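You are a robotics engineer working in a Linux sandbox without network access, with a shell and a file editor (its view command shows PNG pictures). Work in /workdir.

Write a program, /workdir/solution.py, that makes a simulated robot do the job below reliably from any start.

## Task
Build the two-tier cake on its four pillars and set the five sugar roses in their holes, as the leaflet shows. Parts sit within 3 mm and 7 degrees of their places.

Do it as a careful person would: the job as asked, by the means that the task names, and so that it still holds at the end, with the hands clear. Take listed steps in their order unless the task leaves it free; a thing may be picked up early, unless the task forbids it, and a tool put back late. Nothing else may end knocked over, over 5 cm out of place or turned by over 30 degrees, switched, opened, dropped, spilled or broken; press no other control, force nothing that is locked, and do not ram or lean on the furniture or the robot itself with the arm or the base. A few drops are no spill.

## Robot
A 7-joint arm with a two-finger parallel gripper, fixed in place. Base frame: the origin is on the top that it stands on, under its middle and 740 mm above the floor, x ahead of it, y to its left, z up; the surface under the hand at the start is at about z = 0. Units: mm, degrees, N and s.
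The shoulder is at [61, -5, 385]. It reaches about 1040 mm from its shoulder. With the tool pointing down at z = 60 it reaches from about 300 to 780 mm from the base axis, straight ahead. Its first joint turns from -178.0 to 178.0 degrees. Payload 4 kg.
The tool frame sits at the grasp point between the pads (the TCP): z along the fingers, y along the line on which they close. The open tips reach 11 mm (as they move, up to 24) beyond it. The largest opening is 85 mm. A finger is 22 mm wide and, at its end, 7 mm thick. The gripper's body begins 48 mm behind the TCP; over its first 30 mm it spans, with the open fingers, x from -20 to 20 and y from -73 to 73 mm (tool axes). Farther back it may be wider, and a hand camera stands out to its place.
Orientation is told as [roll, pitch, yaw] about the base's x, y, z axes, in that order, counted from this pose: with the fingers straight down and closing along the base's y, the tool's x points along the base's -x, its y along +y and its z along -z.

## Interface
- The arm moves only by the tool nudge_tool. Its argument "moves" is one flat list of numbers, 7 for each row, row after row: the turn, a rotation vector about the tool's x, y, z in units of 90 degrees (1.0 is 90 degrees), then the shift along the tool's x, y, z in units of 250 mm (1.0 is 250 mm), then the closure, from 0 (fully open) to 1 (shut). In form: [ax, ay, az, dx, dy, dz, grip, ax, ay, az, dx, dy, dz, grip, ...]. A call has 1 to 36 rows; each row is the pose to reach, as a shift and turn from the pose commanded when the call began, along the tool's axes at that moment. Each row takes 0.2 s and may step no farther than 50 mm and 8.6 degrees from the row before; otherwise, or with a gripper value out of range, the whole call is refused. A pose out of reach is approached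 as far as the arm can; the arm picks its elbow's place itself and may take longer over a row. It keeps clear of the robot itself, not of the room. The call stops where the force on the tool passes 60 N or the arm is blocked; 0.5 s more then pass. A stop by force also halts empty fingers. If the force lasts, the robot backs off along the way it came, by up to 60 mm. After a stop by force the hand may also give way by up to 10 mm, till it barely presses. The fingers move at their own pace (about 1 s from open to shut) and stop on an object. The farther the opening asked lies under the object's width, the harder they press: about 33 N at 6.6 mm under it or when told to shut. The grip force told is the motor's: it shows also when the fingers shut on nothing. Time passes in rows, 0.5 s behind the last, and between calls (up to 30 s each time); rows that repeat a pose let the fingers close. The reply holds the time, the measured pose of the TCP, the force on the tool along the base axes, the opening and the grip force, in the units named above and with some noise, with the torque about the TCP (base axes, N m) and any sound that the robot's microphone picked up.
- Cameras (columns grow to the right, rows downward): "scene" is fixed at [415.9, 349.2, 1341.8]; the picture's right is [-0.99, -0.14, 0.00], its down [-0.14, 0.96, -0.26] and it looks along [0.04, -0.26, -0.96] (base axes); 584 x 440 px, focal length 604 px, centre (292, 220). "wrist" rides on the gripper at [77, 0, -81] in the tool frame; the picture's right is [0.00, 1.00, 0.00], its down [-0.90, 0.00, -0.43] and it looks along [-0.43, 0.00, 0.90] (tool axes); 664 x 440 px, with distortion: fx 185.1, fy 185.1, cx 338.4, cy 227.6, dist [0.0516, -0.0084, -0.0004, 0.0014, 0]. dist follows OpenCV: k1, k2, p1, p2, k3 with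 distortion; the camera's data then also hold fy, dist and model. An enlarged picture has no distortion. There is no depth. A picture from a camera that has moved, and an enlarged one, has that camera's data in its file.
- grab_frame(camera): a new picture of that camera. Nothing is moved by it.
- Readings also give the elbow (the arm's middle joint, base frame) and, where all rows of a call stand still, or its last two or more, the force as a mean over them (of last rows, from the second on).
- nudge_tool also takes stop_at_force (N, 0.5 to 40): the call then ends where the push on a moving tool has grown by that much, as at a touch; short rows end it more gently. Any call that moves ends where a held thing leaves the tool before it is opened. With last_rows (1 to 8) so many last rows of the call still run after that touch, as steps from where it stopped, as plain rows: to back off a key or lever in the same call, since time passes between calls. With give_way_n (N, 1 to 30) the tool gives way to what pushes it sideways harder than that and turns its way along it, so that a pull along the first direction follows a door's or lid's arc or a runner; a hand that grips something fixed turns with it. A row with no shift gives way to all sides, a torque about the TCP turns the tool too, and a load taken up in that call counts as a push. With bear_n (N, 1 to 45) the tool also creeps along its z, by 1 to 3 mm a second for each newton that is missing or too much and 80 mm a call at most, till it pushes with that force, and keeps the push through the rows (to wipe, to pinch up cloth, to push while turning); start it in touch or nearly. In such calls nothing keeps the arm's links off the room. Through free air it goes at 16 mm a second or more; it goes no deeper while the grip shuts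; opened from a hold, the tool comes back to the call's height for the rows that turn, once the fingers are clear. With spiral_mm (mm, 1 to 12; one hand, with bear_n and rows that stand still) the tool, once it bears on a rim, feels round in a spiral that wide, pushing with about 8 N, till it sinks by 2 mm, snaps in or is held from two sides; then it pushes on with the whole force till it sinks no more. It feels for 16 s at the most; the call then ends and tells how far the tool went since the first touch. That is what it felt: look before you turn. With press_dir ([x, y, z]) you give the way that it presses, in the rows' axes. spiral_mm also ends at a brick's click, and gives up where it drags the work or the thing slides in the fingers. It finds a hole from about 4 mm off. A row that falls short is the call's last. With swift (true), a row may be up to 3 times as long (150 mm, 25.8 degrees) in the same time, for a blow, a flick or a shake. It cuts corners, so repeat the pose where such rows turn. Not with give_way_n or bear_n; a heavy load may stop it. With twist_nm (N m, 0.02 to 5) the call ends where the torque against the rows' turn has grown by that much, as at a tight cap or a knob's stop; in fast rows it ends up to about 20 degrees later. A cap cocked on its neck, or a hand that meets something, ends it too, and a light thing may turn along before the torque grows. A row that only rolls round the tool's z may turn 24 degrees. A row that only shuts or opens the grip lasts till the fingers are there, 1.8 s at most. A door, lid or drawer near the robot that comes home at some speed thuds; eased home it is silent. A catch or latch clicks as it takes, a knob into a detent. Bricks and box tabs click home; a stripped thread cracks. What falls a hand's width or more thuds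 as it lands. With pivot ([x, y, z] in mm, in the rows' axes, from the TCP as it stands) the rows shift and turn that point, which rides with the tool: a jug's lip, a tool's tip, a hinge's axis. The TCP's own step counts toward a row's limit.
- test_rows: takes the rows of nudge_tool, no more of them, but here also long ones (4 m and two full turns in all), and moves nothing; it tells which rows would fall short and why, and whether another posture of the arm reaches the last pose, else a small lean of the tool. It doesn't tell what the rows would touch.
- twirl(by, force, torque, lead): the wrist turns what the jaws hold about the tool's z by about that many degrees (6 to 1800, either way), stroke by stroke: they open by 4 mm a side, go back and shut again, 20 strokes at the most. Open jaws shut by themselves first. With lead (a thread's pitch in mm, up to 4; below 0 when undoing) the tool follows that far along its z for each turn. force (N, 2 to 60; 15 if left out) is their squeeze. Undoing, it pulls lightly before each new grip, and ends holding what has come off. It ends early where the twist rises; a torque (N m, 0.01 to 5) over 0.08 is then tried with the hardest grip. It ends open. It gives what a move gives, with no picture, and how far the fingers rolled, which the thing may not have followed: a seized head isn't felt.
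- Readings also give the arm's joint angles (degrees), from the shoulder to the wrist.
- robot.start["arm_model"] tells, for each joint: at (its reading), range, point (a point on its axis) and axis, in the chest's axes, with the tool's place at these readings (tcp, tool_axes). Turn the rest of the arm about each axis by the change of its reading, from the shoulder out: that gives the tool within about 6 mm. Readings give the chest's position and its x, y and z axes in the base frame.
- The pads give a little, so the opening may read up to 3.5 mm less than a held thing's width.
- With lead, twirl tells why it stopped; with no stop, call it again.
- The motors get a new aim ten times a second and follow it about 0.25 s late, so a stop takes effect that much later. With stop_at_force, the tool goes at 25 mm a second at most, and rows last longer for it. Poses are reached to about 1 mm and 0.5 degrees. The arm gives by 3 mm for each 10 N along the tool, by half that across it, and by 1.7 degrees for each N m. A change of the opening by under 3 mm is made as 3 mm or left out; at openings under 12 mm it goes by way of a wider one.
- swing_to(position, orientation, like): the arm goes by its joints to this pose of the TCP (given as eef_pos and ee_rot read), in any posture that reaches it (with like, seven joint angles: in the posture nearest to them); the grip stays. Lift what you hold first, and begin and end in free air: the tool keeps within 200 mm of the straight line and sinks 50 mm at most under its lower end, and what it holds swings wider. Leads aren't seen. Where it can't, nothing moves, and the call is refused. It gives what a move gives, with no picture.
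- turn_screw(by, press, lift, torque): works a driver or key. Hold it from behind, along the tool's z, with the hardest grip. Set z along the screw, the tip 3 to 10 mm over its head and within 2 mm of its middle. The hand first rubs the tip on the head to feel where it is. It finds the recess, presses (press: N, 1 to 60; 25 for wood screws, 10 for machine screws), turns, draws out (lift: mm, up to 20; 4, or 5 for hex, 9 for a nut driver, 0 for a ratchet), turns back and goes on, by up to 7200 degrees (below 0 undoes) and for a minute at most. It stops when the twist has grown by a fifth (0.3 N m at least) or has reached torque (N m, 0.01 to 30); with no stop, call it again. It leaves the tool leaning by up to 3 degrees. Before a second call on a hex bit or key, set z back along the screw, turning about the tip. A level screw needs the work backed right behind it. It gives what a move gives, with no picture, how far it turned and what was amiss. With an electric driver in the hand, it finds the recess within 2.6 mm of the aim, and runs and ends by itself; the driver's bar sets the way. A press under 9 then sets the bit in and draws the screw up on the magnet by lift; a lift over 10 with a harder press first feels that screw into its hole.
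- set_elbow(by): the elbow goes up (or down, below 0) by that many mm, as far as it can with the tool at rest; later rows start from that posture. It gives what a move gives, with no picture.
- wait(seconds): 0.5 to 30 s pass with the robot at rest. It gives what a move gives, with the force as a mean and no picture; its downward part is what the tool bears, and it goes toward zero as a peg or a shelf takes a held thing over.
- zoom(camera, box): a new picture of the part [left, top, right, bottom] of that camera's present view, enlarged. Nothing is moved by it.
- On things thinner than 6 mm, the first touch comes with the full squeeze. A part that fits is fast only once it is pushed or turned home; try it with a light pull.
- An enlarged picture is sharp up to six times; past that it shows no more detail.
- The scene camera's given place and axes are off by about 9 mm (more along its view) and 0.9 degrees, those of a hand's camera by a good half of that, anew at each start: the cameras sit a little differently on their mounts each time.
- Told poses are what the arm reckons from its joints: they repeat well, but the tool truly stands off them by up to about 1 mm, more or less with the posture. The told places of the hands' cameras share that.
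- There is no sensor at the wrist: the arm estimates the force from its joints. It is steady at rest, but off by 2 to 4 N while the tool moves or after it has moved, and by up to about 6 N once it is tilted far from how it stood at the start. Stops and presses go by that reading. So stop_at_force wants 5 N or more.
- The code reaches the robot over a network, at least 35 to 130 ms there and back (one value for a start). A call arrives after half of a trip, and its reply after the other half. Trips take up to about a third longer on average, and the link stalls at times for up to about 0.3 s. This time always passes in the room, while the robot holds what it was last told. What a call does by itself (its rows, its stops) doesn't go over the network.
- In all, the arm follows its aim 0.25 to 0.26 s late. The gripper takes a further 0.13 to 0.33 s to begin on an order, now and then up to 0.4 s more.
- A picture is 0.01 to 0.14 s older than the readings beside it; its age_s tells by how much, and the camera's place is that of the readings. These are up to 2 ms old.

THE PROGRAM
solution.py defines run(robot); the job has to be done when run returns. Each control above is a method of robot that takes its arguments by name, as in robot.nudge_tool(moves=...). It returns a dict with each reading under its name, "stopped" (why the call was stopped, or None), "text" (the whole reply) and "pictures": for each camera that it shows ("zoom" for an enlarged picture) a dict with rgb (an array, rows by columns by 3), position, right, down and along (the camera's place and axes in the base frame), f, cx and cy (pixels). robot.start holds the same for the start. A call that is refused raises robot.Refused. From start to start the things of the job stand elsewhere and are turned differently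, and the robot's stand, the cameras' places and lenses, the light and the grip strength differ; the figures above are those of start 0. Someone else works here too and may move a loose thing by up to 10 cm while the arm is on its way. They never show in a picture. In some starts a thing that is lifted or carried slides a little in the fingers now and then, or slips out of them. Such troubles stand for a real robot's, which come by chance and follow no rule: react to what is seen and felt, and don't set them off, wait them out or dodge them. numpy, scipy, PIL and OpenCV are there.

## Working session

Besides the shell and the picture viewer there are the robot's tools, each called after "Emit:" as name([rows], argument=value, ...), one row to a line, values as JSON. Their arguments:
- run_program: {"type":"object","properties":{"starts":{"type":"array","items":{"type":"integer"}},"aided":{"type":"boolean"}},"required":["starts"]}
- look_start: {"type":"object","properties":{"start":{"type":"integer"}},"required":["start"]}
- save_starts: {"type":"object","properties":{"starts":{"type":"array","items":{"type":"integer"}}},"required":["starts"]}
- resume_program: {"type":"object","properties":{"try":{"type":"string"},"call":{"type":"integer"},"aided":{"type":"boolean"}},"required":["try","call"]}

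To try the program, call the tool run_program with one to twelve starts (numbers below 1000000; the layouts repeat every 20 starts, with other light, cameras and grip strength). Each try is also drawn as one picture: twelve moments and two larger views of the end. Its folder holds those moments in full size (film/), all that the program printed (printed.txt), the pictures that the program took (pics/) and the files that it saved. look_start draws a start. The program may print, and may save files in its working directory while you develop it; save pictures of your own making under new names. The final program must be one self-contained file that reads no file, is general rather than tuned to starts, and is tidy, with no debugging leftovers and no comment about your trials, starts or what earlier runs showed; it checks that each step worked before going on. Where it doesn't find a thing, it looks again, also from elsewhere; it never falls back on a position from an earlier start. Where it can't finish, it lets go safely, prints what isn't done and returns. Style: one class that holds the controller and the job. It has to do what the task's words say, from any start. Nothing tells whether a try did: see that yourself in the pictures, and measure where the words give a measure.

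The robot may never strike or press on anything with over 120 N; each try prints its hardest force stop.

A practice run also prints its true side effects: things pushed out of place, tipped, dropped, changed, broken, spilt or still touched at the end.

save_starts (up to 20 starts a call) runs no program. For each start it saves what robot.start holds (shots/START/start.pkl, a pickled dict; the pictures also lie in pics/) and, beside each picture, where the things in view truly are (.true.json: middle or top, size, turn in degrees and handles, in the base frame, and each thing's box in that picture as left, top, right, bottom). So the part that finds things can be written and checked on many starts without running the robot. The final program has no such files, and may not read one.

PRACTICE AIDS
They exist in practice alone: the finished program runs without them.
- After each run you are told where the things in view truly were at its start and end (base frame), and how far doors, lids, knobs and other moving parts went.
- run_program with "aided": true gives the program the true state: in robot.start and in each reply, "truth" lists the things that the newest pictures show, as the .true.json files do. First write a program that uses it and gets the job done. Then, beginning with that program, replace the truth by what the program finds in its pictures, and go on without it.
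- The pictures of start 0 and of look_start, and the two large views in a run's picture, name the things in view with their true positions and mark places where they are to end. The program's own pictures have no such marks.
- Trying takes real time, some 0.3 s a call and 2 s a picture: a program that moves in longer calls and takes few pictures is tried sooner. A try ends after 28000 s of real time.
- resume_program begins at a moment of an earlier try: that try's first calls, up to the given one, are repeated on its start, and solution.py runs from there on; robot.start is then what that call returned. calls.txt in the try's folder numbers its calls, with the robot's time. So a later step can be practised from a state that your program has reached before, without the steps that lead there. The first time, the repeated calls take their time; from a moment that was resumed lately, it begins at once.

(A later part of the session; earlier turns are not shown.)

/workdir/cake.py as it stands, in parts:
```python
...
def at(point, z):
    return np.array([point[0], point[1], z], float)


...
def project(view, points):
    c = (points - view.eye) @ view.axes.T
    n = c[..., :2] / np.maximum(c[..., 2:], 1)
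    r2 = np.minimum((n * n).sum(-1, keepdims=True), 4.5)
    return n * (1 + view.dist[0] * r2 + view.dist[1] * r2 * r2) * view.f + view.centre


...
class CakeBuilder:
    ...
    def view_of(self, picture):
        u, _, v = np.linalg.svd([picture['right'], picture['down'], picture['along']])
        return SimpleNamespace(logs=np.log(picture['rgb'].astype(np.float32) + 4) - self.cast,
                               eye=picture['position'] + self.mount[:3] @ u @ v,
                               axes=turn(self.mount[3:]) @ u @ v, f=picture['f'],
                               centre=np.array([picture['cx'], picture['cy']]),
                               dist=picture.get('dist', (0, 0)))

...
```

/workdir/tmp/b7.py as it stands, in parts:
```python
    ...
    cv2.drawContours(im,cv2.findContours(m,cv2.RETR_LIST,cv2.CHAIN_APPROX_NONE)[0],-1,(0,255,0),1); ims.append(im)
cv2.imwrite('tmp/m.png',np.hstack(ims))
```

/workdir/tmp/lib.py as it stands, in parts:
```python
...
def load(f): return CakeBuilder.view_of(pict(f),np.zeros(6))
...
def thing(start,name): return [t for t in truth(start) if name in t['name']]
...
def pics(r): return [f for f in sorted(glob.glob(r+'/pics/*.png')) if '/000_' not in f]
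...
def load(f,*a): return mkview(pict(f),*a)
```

Emit:
run_program(starts=[3101,3102,3104,3106,3107,3108,3110,3113,3114,3118,3131,3139])

```text
start 3101: the program ran to its end; ended at 411 s after 302 calls; force stops 0; side effects: none; picture: runs/085_start3101/film.png
truly, at the start (base frame, mm): large iced cake middle [492.0, 53.0, 50.0], turned 177.0 degrees; cake pillar middle [657.0, 119.0, 73.0], turned 177.0 degrees; cake pillar middle [655.0, 70.0, 73.0], turned 177.0 degrees; cake pillar middle [651.0, 18.0, 73.0], turned 177.0 degrees; cake pillar middle [648.0, -31.0, 73.0], turned 177.0 degrees; pink sugar rose middle [750.0, 178.0, 39.0], turned 177.0 degrees; pink sugar rose middle [740.0, 13.0, 39.0], turned 177.0 degrees; yellow sugar rose middle [747.0, 123.0, 39.0], turned 177.0 degrees; yellow sugar rose middle [737.0, -41.0, 39.0], turned 177.0 degrees; small iced cake middle [290.0, 96.0, 74.0], turned 177.0 degrees; red sugar rose middle [744.0, 68.0, 42.0], turned 177.0 degrees; tiered cake leaflet middle [546.0, -236.0, 133.0], turned 178.0 degrees; pillar holder middle [652.0, 44.0, 29.0], turned 177.0 degrees; wooden pastry board middle [494.0, 83.0, 6.0], turned 177.0 degrees; rose holder middle [744.0, 68.0, 25.0], turned 177.0 degrees; beech riser middle [290.0, 96.0, 28.0], turned 177.0 degrees
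truly, at the end (base frame, mm): large iced cake middle [492.0, 54.0, 50.0], turned 176.0 degrees; pink sugar rose middle [554.0, 51.0, 88.0], turned 86.0 degrees; yellow sugar rose middle [497.0, 115.0, 88.0], turned 162.0 degrees; small iced cake middle [492.0, 54.0, 169.0], turned 177.0 degrees; red sugar rose middle [491.0, 54.0, 203.0], turned 118.0 degrees; wooden pastry board middle [494.0, 83.0, 6.0], turned 177.0 degrees; pillar holder middle [653.0, 44.0, 29.0], turned 176.0 degrees; beech riser middle [289.0, 95.0, 28.0], turned 177.0 degrees; tiered cake leaflet middle [546.0, -236.0, 133.0], turned 178.0 degrees; rose holder middle [745.0, 68.0, 25.0], turned 176.0 degrees
The cake is built.

start 3102: the program ran to its end; ended at 394 s after 298 calls; force stops 0; side effects: none; picture: runs/085_start3102/film.png
truly, at the start (base frame, mm): large iced cake middle [450.0, 46.0, 50.0], turned 177.0 degrees; cake pillar middle [614.0, 113.0, 73.0], turned 177.0 degrees; cake pillar middle [612.0, 63.0, 73.0], turned 177.0 degrees; cake pillar middle [609.0, 11.0, 73.0], turned 177.0 degrees; cake pillar middle [606.0, -37.0, 73.0], turned 177.0 degrees; pink sugar rose middle [707.0, 173.0, 39.0], turned 177.0 degrees; pink sugar rose middle [698.0, 8.0, 39.0], turned 177.0 degrees; yellow sugar rose middle [704.0, 118.0, 39.0], turned 177.0 degrees; yellow sugar rose middle [696.0, -47.0, 39.0], turned 177.0 degrees; small iced cake middle [247.0, 86.0, 74.0], turned 177.0 degrees; red sugar rose middle [701.0, 63.0, 42.0], turned 177.0 degrees; tiered cake leaflet middle [501.0, -243.0, 133.0], turned 175.0 degrees
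truly, at the end (base frame, mm): large iced cake middle [450.0, 46.0, 50.0], turned 177.0 degrees; cake pillar middle [477.0, 70.0, 92.0], turned 132.0 degrees; pink sugar rose middle [512.0, 44.0, 88.0], turned 87.0 degrees; yellow sugar rose middle [454.0, 108.0, 88.0], turned 177.0 degrees; small iced cake middle [450.0, 47.0, 169.0], turned 177.0 degrees; red sugar rose middle [449.0, 46.0, 203.0], turned 132.0 degrees; wooden pastry board middle [451.0, 76.0, 6.0], turned 177.0 degrees; pillar holder middle [609.0, 38.0, 29.0], turned 178.0 degrees; beech riser middle [247.0, 86.0, 28.0], turned 177.0 degrees; tiered cake leaflet middle [501.0, -243.0, 133.0], turned 175.0 degrees; rose holder middle [700.0, 63.0, 25.0], turned 177.0 degrees
The cake is built.

start 3104: the program ran to its end; ended at 386 s after 298 calls; force stops 0; side effects: none; picture: runs/085_start3104/film.png
truly, at the start (base frame, mm): large iced cake middle [510.0, 16.0, 50.0], turned 180.0 degrees; cake pillar middle [656.0, 2.0, 73.0], turned 176.0 degrees; cake pillar middle [654.0, -48.0, 73.0], turned 176.0 degrees; cake pillar middle [649.0, -99.0, 73.0], turned 176.0 degrees; cake pillar middle [645.0, -148.0, 73.0], turned 176.0 degrees; pink sugar rose middle [750.0, 60.0, 39.0], turned 176.0 degrees; pink sugar rose middle [738.0, -105.0, 39.0], turned 176.0 degrees; yellow sugar rose middle [746.0, 5.0, 39.0], turned 176.0 degrees; yellow sugar rose middle [735.0, -160.0, 39.0], turned 176.0 degrees; small iced cake middle [289.0, -17.0, 74.0], turned 176.0 degrees; red sugar rose middle [742.0, -50.0, 42.0], turned 176.0 degrees
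truly, at the end (base frame, mm): large iced cake middle [509.0, 17.0, 50.0], turned 180.0 degrees; pink sugar rose middle [448.0, 17.0, 88.0], turned 74.0 degrees; pink sugar rose middle [571.0, 16.0, 88.0], turned 90.0 degrees; yellow sugar rose middle [510.0, 78.0, 88.0], turned 164.0 degrees; small iced cake middle [510.0, 17.0, 169.0], turned 180.0 degrees; red sugar rose middle [509.0, 17.0, 203.0], turned 126.0 degrees; wooden pastry board middle [493.0, -32.0, 6.0], turned 176.0 degrees; pillar holder middle [652.0, -73.0, 29.0], turned 175.0 degrees; beech riser middle [289.0, -17.0, 28.0], turned 176.0 degrees; rose holder middle [744.0, -50.0, 25.0], turned 176.0 degrees
The cake is built.

start 3106: the program ran to its end; ended at 394 s after 297 calls; force stops 0; side effects: none; picture: runs/085_start3106/film.png
truly, at the start (base frame, mm): large iced cake middle [426.0, -27.0, 50.0], turned 101.0 degrees; cake pillar middle [603.0, 85.0, 73.0], turned 178.0 degrees; cake pillar middle [602.0, 36.0, 73.0], turned 178.0 degrees; cake pillar middle [600.0, -16.0, 73.0], turned 178.0 degrees; cake pillar middle [598.0, -65.0, 73.0], turned 178.0 degrees; pink sugar rose middle [695.0, 147.0, 39.0], turned 178.0 degrees; pink sugar rose middle [689.0, -18.0, 39.0], turned 178.0 degrees; yellow sugar rose middle [693.0, 92.0, 39.0], turned 178.0 degrees; yellow sugar rose middle [687.0, -73.0, 39.0], turned 178.0 degrees; small iced cake middle [237.0, 53.0, 74.0], turned 178.0 degrees; red sugar rose middle [691.0, 37.0, 42.0], turned 178.0 degrees; wooden pastry board middle [441.0, 46.0, 6.0], turned 178.0 degrees; pillar holder middle [600.0, 10.0, 29.0], turned 178.0 degrees; rose holder middle [691.0, 37.0, 25.0], turned 178.0 degrees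; beech riser middle [237.0, 53.0, 28.0], turned 178.0 degrees
truly, at the end (base frame, mm): large iced cake middle [426.0, -27.0, 50.0], turned 101.0 degrees; pink sugar rose middle [366.0, -39.0, 88.0], turned 101.0 degrees; pink sugar rose middle [486.0, -15.0, 88.0], turned 101.0 degrees; yellow sugar rose middle [414.0, 33.0, 88.0], turned -169.0 degrees; small iced cake middle [425.0, -27.0, 169.0], turned -168.0 degrees; red sugar rose middle [425.0, -27.0, 203.0], turned 132.0 degrees; wooden pastry board middle [441.0, 46.0, 6.0], turned 178.0 degrees; pillar holder middle [601.0, 10.0, 29.0], turned 177.0 degrees; beech riser middle [237.0, 53.0, 28.0], turned 178.0 degrees; tiered cake leaflet middle [556.0, -299.0, 133.0], turned -176.0 degrees; rose holder middle [692.0, 37.0, 25.0], turned 178.0 degrees
The cake is built.

start 3107: the program ran to its end; ended at 393 s after 298 calls; force stops 0; side effects: none; picture: runs/085_start3107/film.png
truly, at the start (base frame, mm): large iced cake middle [488.0, -69.0, 50.0], turned -178.0 degrees; cake pillar middle [645.0, 12.0, 73.0], turned -178.0 degrees; cake pillar middle [648.0, -36.0, 73.0], turned -178.0 degrees; cake pillar middle [650.0, -89.0, 73.0], turned -178.0 degrees; cake pillar middle [651.0, -138.0, 73.0], turned -178.0 degrees; pink sugar rose middle [732.0, 81.0, 39.0], turned -178.0 degrees; pink sugar rose middle [739.0, -84.0, 39.0], turned -178.0 degrees; yellow sugar rose middle [735.0, 26.0, 39.0], turned -178.0 degrees; yellow sugar rose middle [741.0, -139.0, 39.0], turned -178.0 degrees; small iced cake middle [282.0, -47.0, 74.0], turned -178.0 degrees; red sugar rose middle [737.0, -29.0, 42.0], turned -178.0 degrees; tiered cake leaflet middle [514.0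, -332.0, 133.0], turned -179.0 degrees; wooden pastry board middle [487.0, -39.0, 6.0], turned -178.0 degrees; pillar holder middle [648.0, -63.0, 29.0], turned -178.0 degrees; beech riser middle [282.0, -47.0, 28.0], turned -178.0 degrees
truly, at the end (base frame, mm): large iced cake middle [489.0, -69.0, 50.0], turned -178.0 degrees; pink sugar rose middle [551.0, -66.0, 88.0], turned 92.0 degrees; yellow sugar rose middle [487.0, -8.0, 88.0], turned -178.0 degrees; small iced cake middle [490.0, -68.0, 169.0], turned -177.0 degrees; red sugar rose middle [489.0, -68.0, 203.0], turned 137.0 degrees; wooden pastry board middle [487.0, -39.0, 6.0], turned -178.0 degrees; pillar holder middle [647.0, -63.0, 29.0], turned -177.0 degrees; tiered cake leaflet middle [514.0, -332.0, 133.0], turned -179.0 degrees; beech riser middle [282.0, -47.0, 28.0], turned -178.0 degrees; rose holder middle [735.0, -29.0, 25.0], turned -178.0 degrees
The cake is built.

start 3108: the program ran to its end; ended at 397 s after 299 calls; force stops 0; side effects: none; picture: runs/085_start3108/film.png
truly, at the start (base frame, mm): large iced cake middle [446.0, 27.0, 50.0], turned 180.0 degrees; cake pillar middle [607.0, 101.0, 73.0], turned 180.0 degrees; cake pillar middle [608.0, 52.0, 73.0], turned 180.0 degrees; cake pillar middle [607.0, 0.0, 73.0], turned 180.0 degrees; cake pillar middle [606.0, -49.0, 73.0], turned 180.0 degrees; pink sugar rose middle [697.0, 166.0, 39.0], turned 180.0 degrees; pink sugar rose middle [696.0, 1.0, 39.0], turned 180.0 degrees; yellow sugar rose middle [697.0, 111.0, 39.0], turned 180.0 degrees; yellow sugar rose middle [696.0, -54.0, 39.0], turned 180.0 degrees; small iced cake middle [241.0, 59.0, 74.0], turned 180.0 degrees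; red sugar rose middle [696.0, 56.0, 42.0], turned 180.0 degrees; pillar holder middle [606.0, 26.0, 29.0], turned 180.0 degrees; wooden pastry board middle [446.0, 57.0, 6.0], turned 180.0 degrees; rose holder middle [696.0, 56.0, 25.0], turned 180.0 degrees; tiered cake leaflet middle [387.0, -235.0, 133.0], turned 177.0 degrees
truly, at the end (base frame, mm): large iced cake middle [446.0, 28.0, 50.0], turned 180.0 degrees; pink sugar rose middle [385.0, 27.0, 88.0], turned 90.0 degrees; pink sugar rose middle [508.0, 28.0, 88.0], turned 90.0 degrees; yellow sugar rose middle [447.0, 89.0, 88.0], turned 180.0 degrees; small iced cake middle [446.0, 28.0, 169.0], turned 180.0 degrees; red sugar rose middle [446.0, 28.0, 203.0], turned 135.0 degrees; wooden pastry board middle [446.0, 57.0, 6.0], turned 180.0 degrees; pillar holder middle [607.0, 26.0, 29.0], turned 180.0 degrees; tiered cake leaflet middle [387.0, -235.0, 133.0], turned 177.0 degrees; beech riser middle [241.0, 59.0, 28.0], turned 180.0 degrees; rose holder middle [697.0, 56.0, 25.0], turned 180.0 degrees
The cake is built.

start 3110: the program ran to its end; ended at 382 s after 299 calls; force stops 0; side effects: none; picture: runs/085_start3110/film.png
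truly, at the start (base frame, mm): large iced cake middle [464.0, 53.0, 50.0], turned -180.0 degrees; cake pillar middle [623.0, 129.0, 73.0], turned -180.0 degrees; cake pillar middle [625.0, 80.0, 73.0], turned -180.0 degrees; cake pillar middle [624.0, 28.0, 73.0], turned -180.0 degrees; cake pillar middle [624.0, -21.0, 73.0], turned -180.0 degrees; pink sugar rose middle [713.0, 194.0, 39.0], turned -180.0 degrees; pink sugar rose middle [714.0, 29.0, 39.0], turned -180.0 degrees; yellow sugar rose middle [713.0, 139.0, 39.0], turned -180.0 degrees; yellow sugar rose middle [714.0, -26.0, 39.0], turned -180.0 degrees; small iced cake middle [258.0, 83.0, 74.0], turned -180.0 degrees; red sugar rose middle [713.0, 84.0, 42.0], turned -180.0 degrees; pillar holder middle [624.0, 54.0, 29.0], turned -180.0 degrees; tiered cake leaflet middle [507.0, -232.0, 133.0], turned -177.0 degrees; wooden pastry board middle [463.0, 83.0, 6.0], turned -180.0 degrees; rose holder middle [713.0, 84.0, 25.0], turned -180.0 degrees
truly, at the end (base frame, mm): large iced cake middle [463.0, 53.0, 50.0], turned -180.0 degrees; pink sugar rose middle [402.0, 53.0, 88.0], turned 90.0 degrees; pink sugar rose middle [525.0, 54.0, 88.0], turned 91.0 degrees; yellow sugar rose middle [464.0, 115.0, 88.0], turned -180.0 degrees; small iced cake middle [464.0, 53.0, 169.0], turned -178.0 degrees; red sugar rose middle [464.0, 53.0, 203.0], turned 135.0 degrees; wooden pastry board middle [463.0, 83.0, 6.0], turned -180.0 degrees; pillar holder middle [623.0, 54.0, 29.0], turned 180.0 degrees; beech riser middle [258.0, 82.0, 28.0], turned -180.0 degrees; tiered cake leaflet middle [507.0, -232.0, 133.0], turned -177.0 degrees; rose holder middle [712.0, 84.0, 25.0], turned -180.0 degrees
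The cake is built.

start 3113: the program ran to its end; ended at 392 s after 296 calls; force stops 0; side effects: none; picture: runs/085_start3113/film.png
truly, at the start (base frame, mm): large iced cake middle [420.0, 47.0, 50.0], turned -87.0 degrees; cake pillar middle [600.0, 43.0, 73.0], turned 180.0 degrees; cake pillar middle [601.0, -6.0, 73.0], turned 180.0 degrees; cake pillar middle [600.0, -58.0, 73.0], turned 180.0 degrees; cake pillar middle [599.0, -107.0, 73.0], turned 180.0 degrees; pink sugar rose middle [690.0, 108.0, 39.0], turned 180.0 degrees; pink sugar rose middle [689.0, -57.0, 39.0], turned 180.0 degrees; yellow sugar rose middle [690.0, 53.0, 39.0], turned 180.0 degrees; yellow sugar rose middle [689.0, -112.0, 39.0], turned 180.0 degrees; small iced cake middle [234.0, 0.0, 74.0], turned 180.0 degrees; red sugar rose middle [689.0, -2.0, 42.0], turned 180.0 degrees; wooden pastry board middle [439.0, -1.0, 6.0], turned 180.0 degrees; pillar holder middle [599.0, -32.0, 29.0], turned 180.0 degrees; rose holder middle [689.0, -2.0, 25.0], turned 180.0 degrees
truly, at the end (base frame, mm): large iced cake middle [420.0, 48.0, 50.0], turned -88.0 degrees; pink sugar rose middle [481.0, 51.0, 88.0], turned 93.0 degrees; yellow sugar rose middle [417.0, 109.0, 88.0], turned -178.0 degrees; small iced cake middle [418.0, 48.0, 169.0], turned -177.0 degrees; red sugar rose middle [418.0, 47.0, 203.0], turned 135.0 degrees; wooden pastry board middle [439.0, -1.0, 6.0], turned 180.0 degrees; beech riser middle [234.0, -1.0, 28.0], turned 180.0 degrees; pillar holder middle [601.0, -32.0, 29.0], turned -180.0 degrees
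The cake is built.

start 3114: the program ran to its end; ended at 393 s after 298 calls; force stops 0; side effects: none; picture: runs/085_start3114/film.png
truly, at the start (base frame, mm): large iced cake middle [444.0, 35.0, 50.0], turned -178.0 degrees; cake pillar middle [601.0, 116.0, 73.0], turned -178.0 degrees; cake pillar middle [604.0, 67.0, 73.0], turned -178.0 degrees; cake pillar middle [606.0, 15.0, 73.0], turned -178.0 degrees; cake pillar middle [607.0, -33.0, 73.0], turned -178.0 degrees; pink sugar rose middle [688.0, 185.0, 39.0], turned -178.0 degrees; pink sugar rose middle [695.0, 20.0, 39.0], turned -178.0 degrees; yellow sugar rose middle [690.0, 130.0, 39.0], turned -178.0 degrees; yellow sugar rose middle [697.0, -35.0, 39.0], turned -178.0 degrees; small iced cake middle [238.0, 57.0, 74.0], turned -178.0 degrees; red sugar rose middle [693.0, 75.0, 42.0], turned -178.0 degrees; wooden pastry board middle [443.0, 65.0, 6.0], turned -178.0 degrees; pillar holder middle [604.0, 42.0, 29.0], turned -178.0 degrees; rose holder middle [693.0, 75.0, 25.0], turned -178.0 degrees
truly, at the end (base frame, mm): large iced cake middle [444.0, 35.0, 50.0], turned -177.0 degrees; pink sugar rose middle [505.0, 38.0, 88.0], turned 93.0 degrees; yellow sugar rose middle [442.0, 96.0, 88.0], turned -177.0 degrees; small iced cake middle [444.0, 35.0, 169.0], turned -178.0 degrees; red sugar rose middle [444.0, 34.0, 203.0], turned 137.0 degrees; wooden pastry board middle [443.0, 65.0, 6.0], turned -178.0 degrees; pillar holder middle [605.0, 42.0, 29.0], turned -178.0 degrees; beech riser middle [238.0, 56.0, 28.0], turned -178.0 degrees; tiered cake leaflet middle [503.0, -256.0, 133.0], turned -178.0 degrees; rose holder middle [693.0, 75.0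, 25.0], turned -178.0 degrees
The cake is built.

start 3118: the program ran to its end; ended at 390 s after 297 calls; force stops 0; side effects: none; picture: runs/085_start3118/film.png
truly, at the start (base frame, mm): large iced cake middle [440.0, -16.0, 50.0], turned -178.0 degrees; cake pillar middle [597.0, 65.0, 73.0], turned -178.0 degrees; cake pillar middle [600.0, 17.0, 73.0], turned -178.0 degrees; cake pillar middle [602.0, -36.0, 73.0], turned -178.0 degrees; cake pillar middle [603.0, -84.0, 73.0], turned -178.0 degrees; pink sugar rose middle [685.0, 134.0, 39.0], turned -178.0 degrees; pink sugar rose middle [691.0, -31.0, 39.0], turned -178.0 degrees; yellow sugar rose middle [687.0, 79.0, 39.0], turned -178.0 degrees; yellow sugar rose middle [693.0, -86.0, 39.0], turned -178.0 degrees; small iced cake middle [234.0, 7.0, 74.0], turned -178.0 degrees; red sugar rose middle [689.0, 24.0, 42.0], turned -178.0 degrees; pillar holder middle [600.0, -9.0, 29.0], turned -178.0 degrees; tiered cake leaflet middle [359.0, -298.0, 133.0], turned 178.0 degrees; wooden pastry board middle [439.0, 14.0, 6.0], turned -178.0 degrees; rose holder middle [689.0, 24.0, 25.0], turned -178.0 degrees
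truly, at the end (base frame, mm): large iced cake middle [441.0, -15.0, 50.0], turned -177.0 degrees; pink sugar rose middle [379.0, -19.0, 88.0], turned 93.0 degrees; pink sugar rose middle [502.0, -12.0, 88.0], turned 93.0 degrees; yellow sugar rose middle [438.0, 46.0, 88.0], turned -180.0 degrees; small iced cake middle [441.0, -16.0, 169.0], turned -177.0 degrees; red sugar rose middle [440.0, -16.0, 203.0], turned 138.0 degrees; wooden pastry board middle [439.0, 14.0, 6.0], turned -178.0 degrees; pillar holder middle [600.0, -10.0, 29.0], turned -178.0 degrees; beech riser middle [234.0, 7.0, 28.0], turned -178.0 degrees; tiered cake leaflet middle [359.0, -298.0, 133.0], turned 178.0 degrees; rose holder middle [687.0, 24.0, 25.0], turned -178.0 degrees
The cake is built.

start 3131: the program ran to its end; ended at 384 s after 297 calls; force stops 0; side effects: none; picture: runs/085_start3131/film.png
truly, at the start (base frame, mm): large iced cake middle [350.0, 273.0, 50.0], turned -130.0 degrees; cake pillar middle [396.0, 444.0, 73.0], turned -130.0 degrees; cake pillar middle [434.0, 413.0, 73.0], turned -130.0 degrees; cake pillar middle [474.0, 379.0, 73.0], turned -130.0 degrees; cake pillar middle [511.0, 347.0, 73.0], turned -130.0 degrees; pink sugar rose middle [404.0, 554.0, 39.0], turned -130.0 degrees; pink sugar rose middle [530.0, 448.0, 39.0], turned -130.0 degrees; yellow sugar rose middle [446.0, 519.0, 39.0], turned -130.0 degrees; yellow sugar rose middle [572.0, 413.0, 39.0], turned -130.0 degrees; small iced cake middle [195.0, 136.0, 74.0], turned -130.0 degrees; red sugar rose middle [488.0, 484.0, 42.0], turned -130.0 degrees; wooden pastry board middle [327.0, 292.0, 6.0], turned -130.0 degrees; beech riser middle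 [195.0, 136.0, 28.0], turned -130.0 degrees; pillar holder middle [453.0, 395.0, 29.0], turned -130.0 degrees; rose holder middle [488.0, 484.0, 25.0], turned -130.0 degrees
truly, at the end (base frame, mm): large iced cake middle [351.0, 274.0, 50.0], turned -130.0 degrees; pink sugar rose middle [390.0, 321.0, 88.0], turned 159.0 degrees; yellow sugar rose middle [304.0, 314.0, 88.0], turned -115.0 degrees; small iced cake middle [351.0, 274.0, 169.0], turned -131.0 degrees; red sugar rose middle [351.0, 273.0, 203.0], turned -175.0 degrees; wooden pastry board middle [327.0, 292.0, 6.0], turned -130.0 degrees; pillar holder middle [454.0, 397.0, 29.0], turned -130.0 degrees; beech riser middle [195.0, 136.0, 28.0], turned -130.0 degrees; tiered cake leaflet middle [563.0, 65.0, 133.0], turned -138.0 degrees; rose holder middle [489.0, 485.0, 25.0], turned -130.0 degrees
The cake is built.

start 3139: the program ran to its end; ended at 401 s after 299 calls; force stops 0; side effects: none; picture: runs/085_start3139/film.png
truly, at the start (base frame, mm): large iced cake middle [368.0, 303.0, 50.0], turned -130.0 degrees; cake pillar middle [414.0, 473.0, 73.0], turned -130.0 degrees; cake pillar middle [452.0, 443.0, 73.0], turned -130.0 degrees; cake pillar middle [492.0, 409.0, 73.0], turned -130.0 degrees; cake pillar middle [529.0, 376.0, 73.0], turned -130.0 degrees; pink sugar rose middle [423.0, 584.0, 39.0], turned -130.0 degrees; pink sugar rose middle [549.0, 477.0, 39.0], turned -130.0 degrees; yellow sugar rose middle [465.0, 549.0, 39.0], turned -130.0 degrees; yellow sugar rose middle [591.0, 442.0, 39.0], turned -130.0 degrees; small iced cake middle [212.0, 166.0, 74.0], turned -130.0 degrees; red sugar rose middle [507.0, 513.0, 42.0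], turned -130.0 degrees; tiered cake leaflet middle [604.0, 137.0, 133.0], turned -132.0 degrees; wooden pastry board middle [345.0, 322.0, 6.0], turned -130.0 degrees; pillar holder middle [471.0, 425.0, 29.0], turned -130.0 degrees
truly, at the end (base frame, mm): large iced cake middle [369.0, 303.0, 50.0], turned -130.0 degrees; pink sugar rose middle [329.0, 256.0, 88.0], turned 140.0 degrees; pink sugar rose middle [408.0, 350.0, 88.0], turned 140.0 degrees; yellow sugar rose middle [322.0, 343.0, 88.0], turned -130.0 degrees; small iced cake middle [370.0, 303.0, 169.0], turned -130.0 degrees; red sugar rose middle [370.0, 303.0, 203.0], turned -175.0 degrees; wooden pastry board middle [345.0, 322.0, 6.0], turned -130.0 degrees; pillar holder middle [473.0, 427.0, 29.0], turned -130.0 degrees; tiered cake leaflet middle [604.0, 137.0, 133.0], turned -132.0 degrees; beech riser middle [212.0, 166.0, 28.0], turned -130.0 degrees; rose holder middle [507.0, 514.0, 25.0], turned -130.0 degrees
The cake is built.
```

```bash
cd /workdir && cat > tmp/b9.py <<'E'
from lib import *
A=[];B=[]
for r in sorted(glob.glob('runs/085_*')):
    s=int(r.split('start')[1]); P=pics(r); J=[json.load(open(f[:-4]+'.json')) for f in P]
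    top=[f for f,j in zip(P,J) if j['position'][2]>380 and j['f']<400][-1]
    side=[f for f,j in zip(P,J) if abs(j['along'][2])<0.35][-1]
    v=load(top); u=project(v,at(thing(s,'large')[0]['centre'],100)); im=cv2.getRectSubPix(cv2.imread(top),(190,190),(float(u[0]),float(u[1])))
    im=cv2.resize(im,(266,266),interpolation=cv2.INTER_CUBIC); cv2.putText(im,str(s),(4,14),0,0.5,(0,255,0),1)
    b=cv2.resize(cv2.imread(side)[::-1,::-1][200:],(266,96),interpolation=cv2.INTER_AREA)
    A.append(np.vstack([im,b]))
cv2.imwrite('tmp/m.png',np.vstack([np.hstack(A[:6]),np.hstack(A[6:])]))
E
python3 tmp/b9.py; cmp cake.py solution.py && echo same; grep -nE "open\(|pickle|truth|import os|TODO|debug" solution.py; wc -l solution.py
```

```text
same
998 solution.py
```

View /workdir/tmp/m.png

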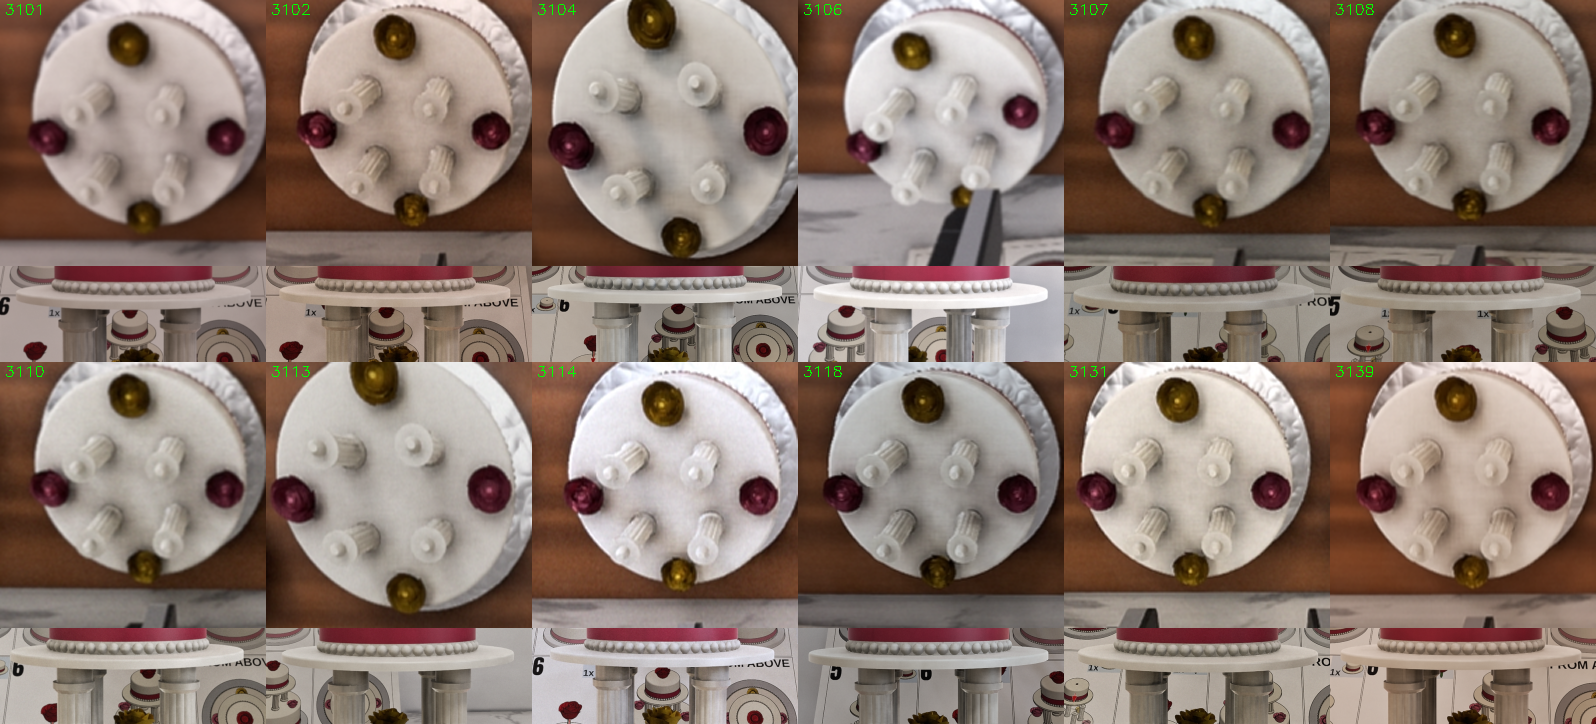

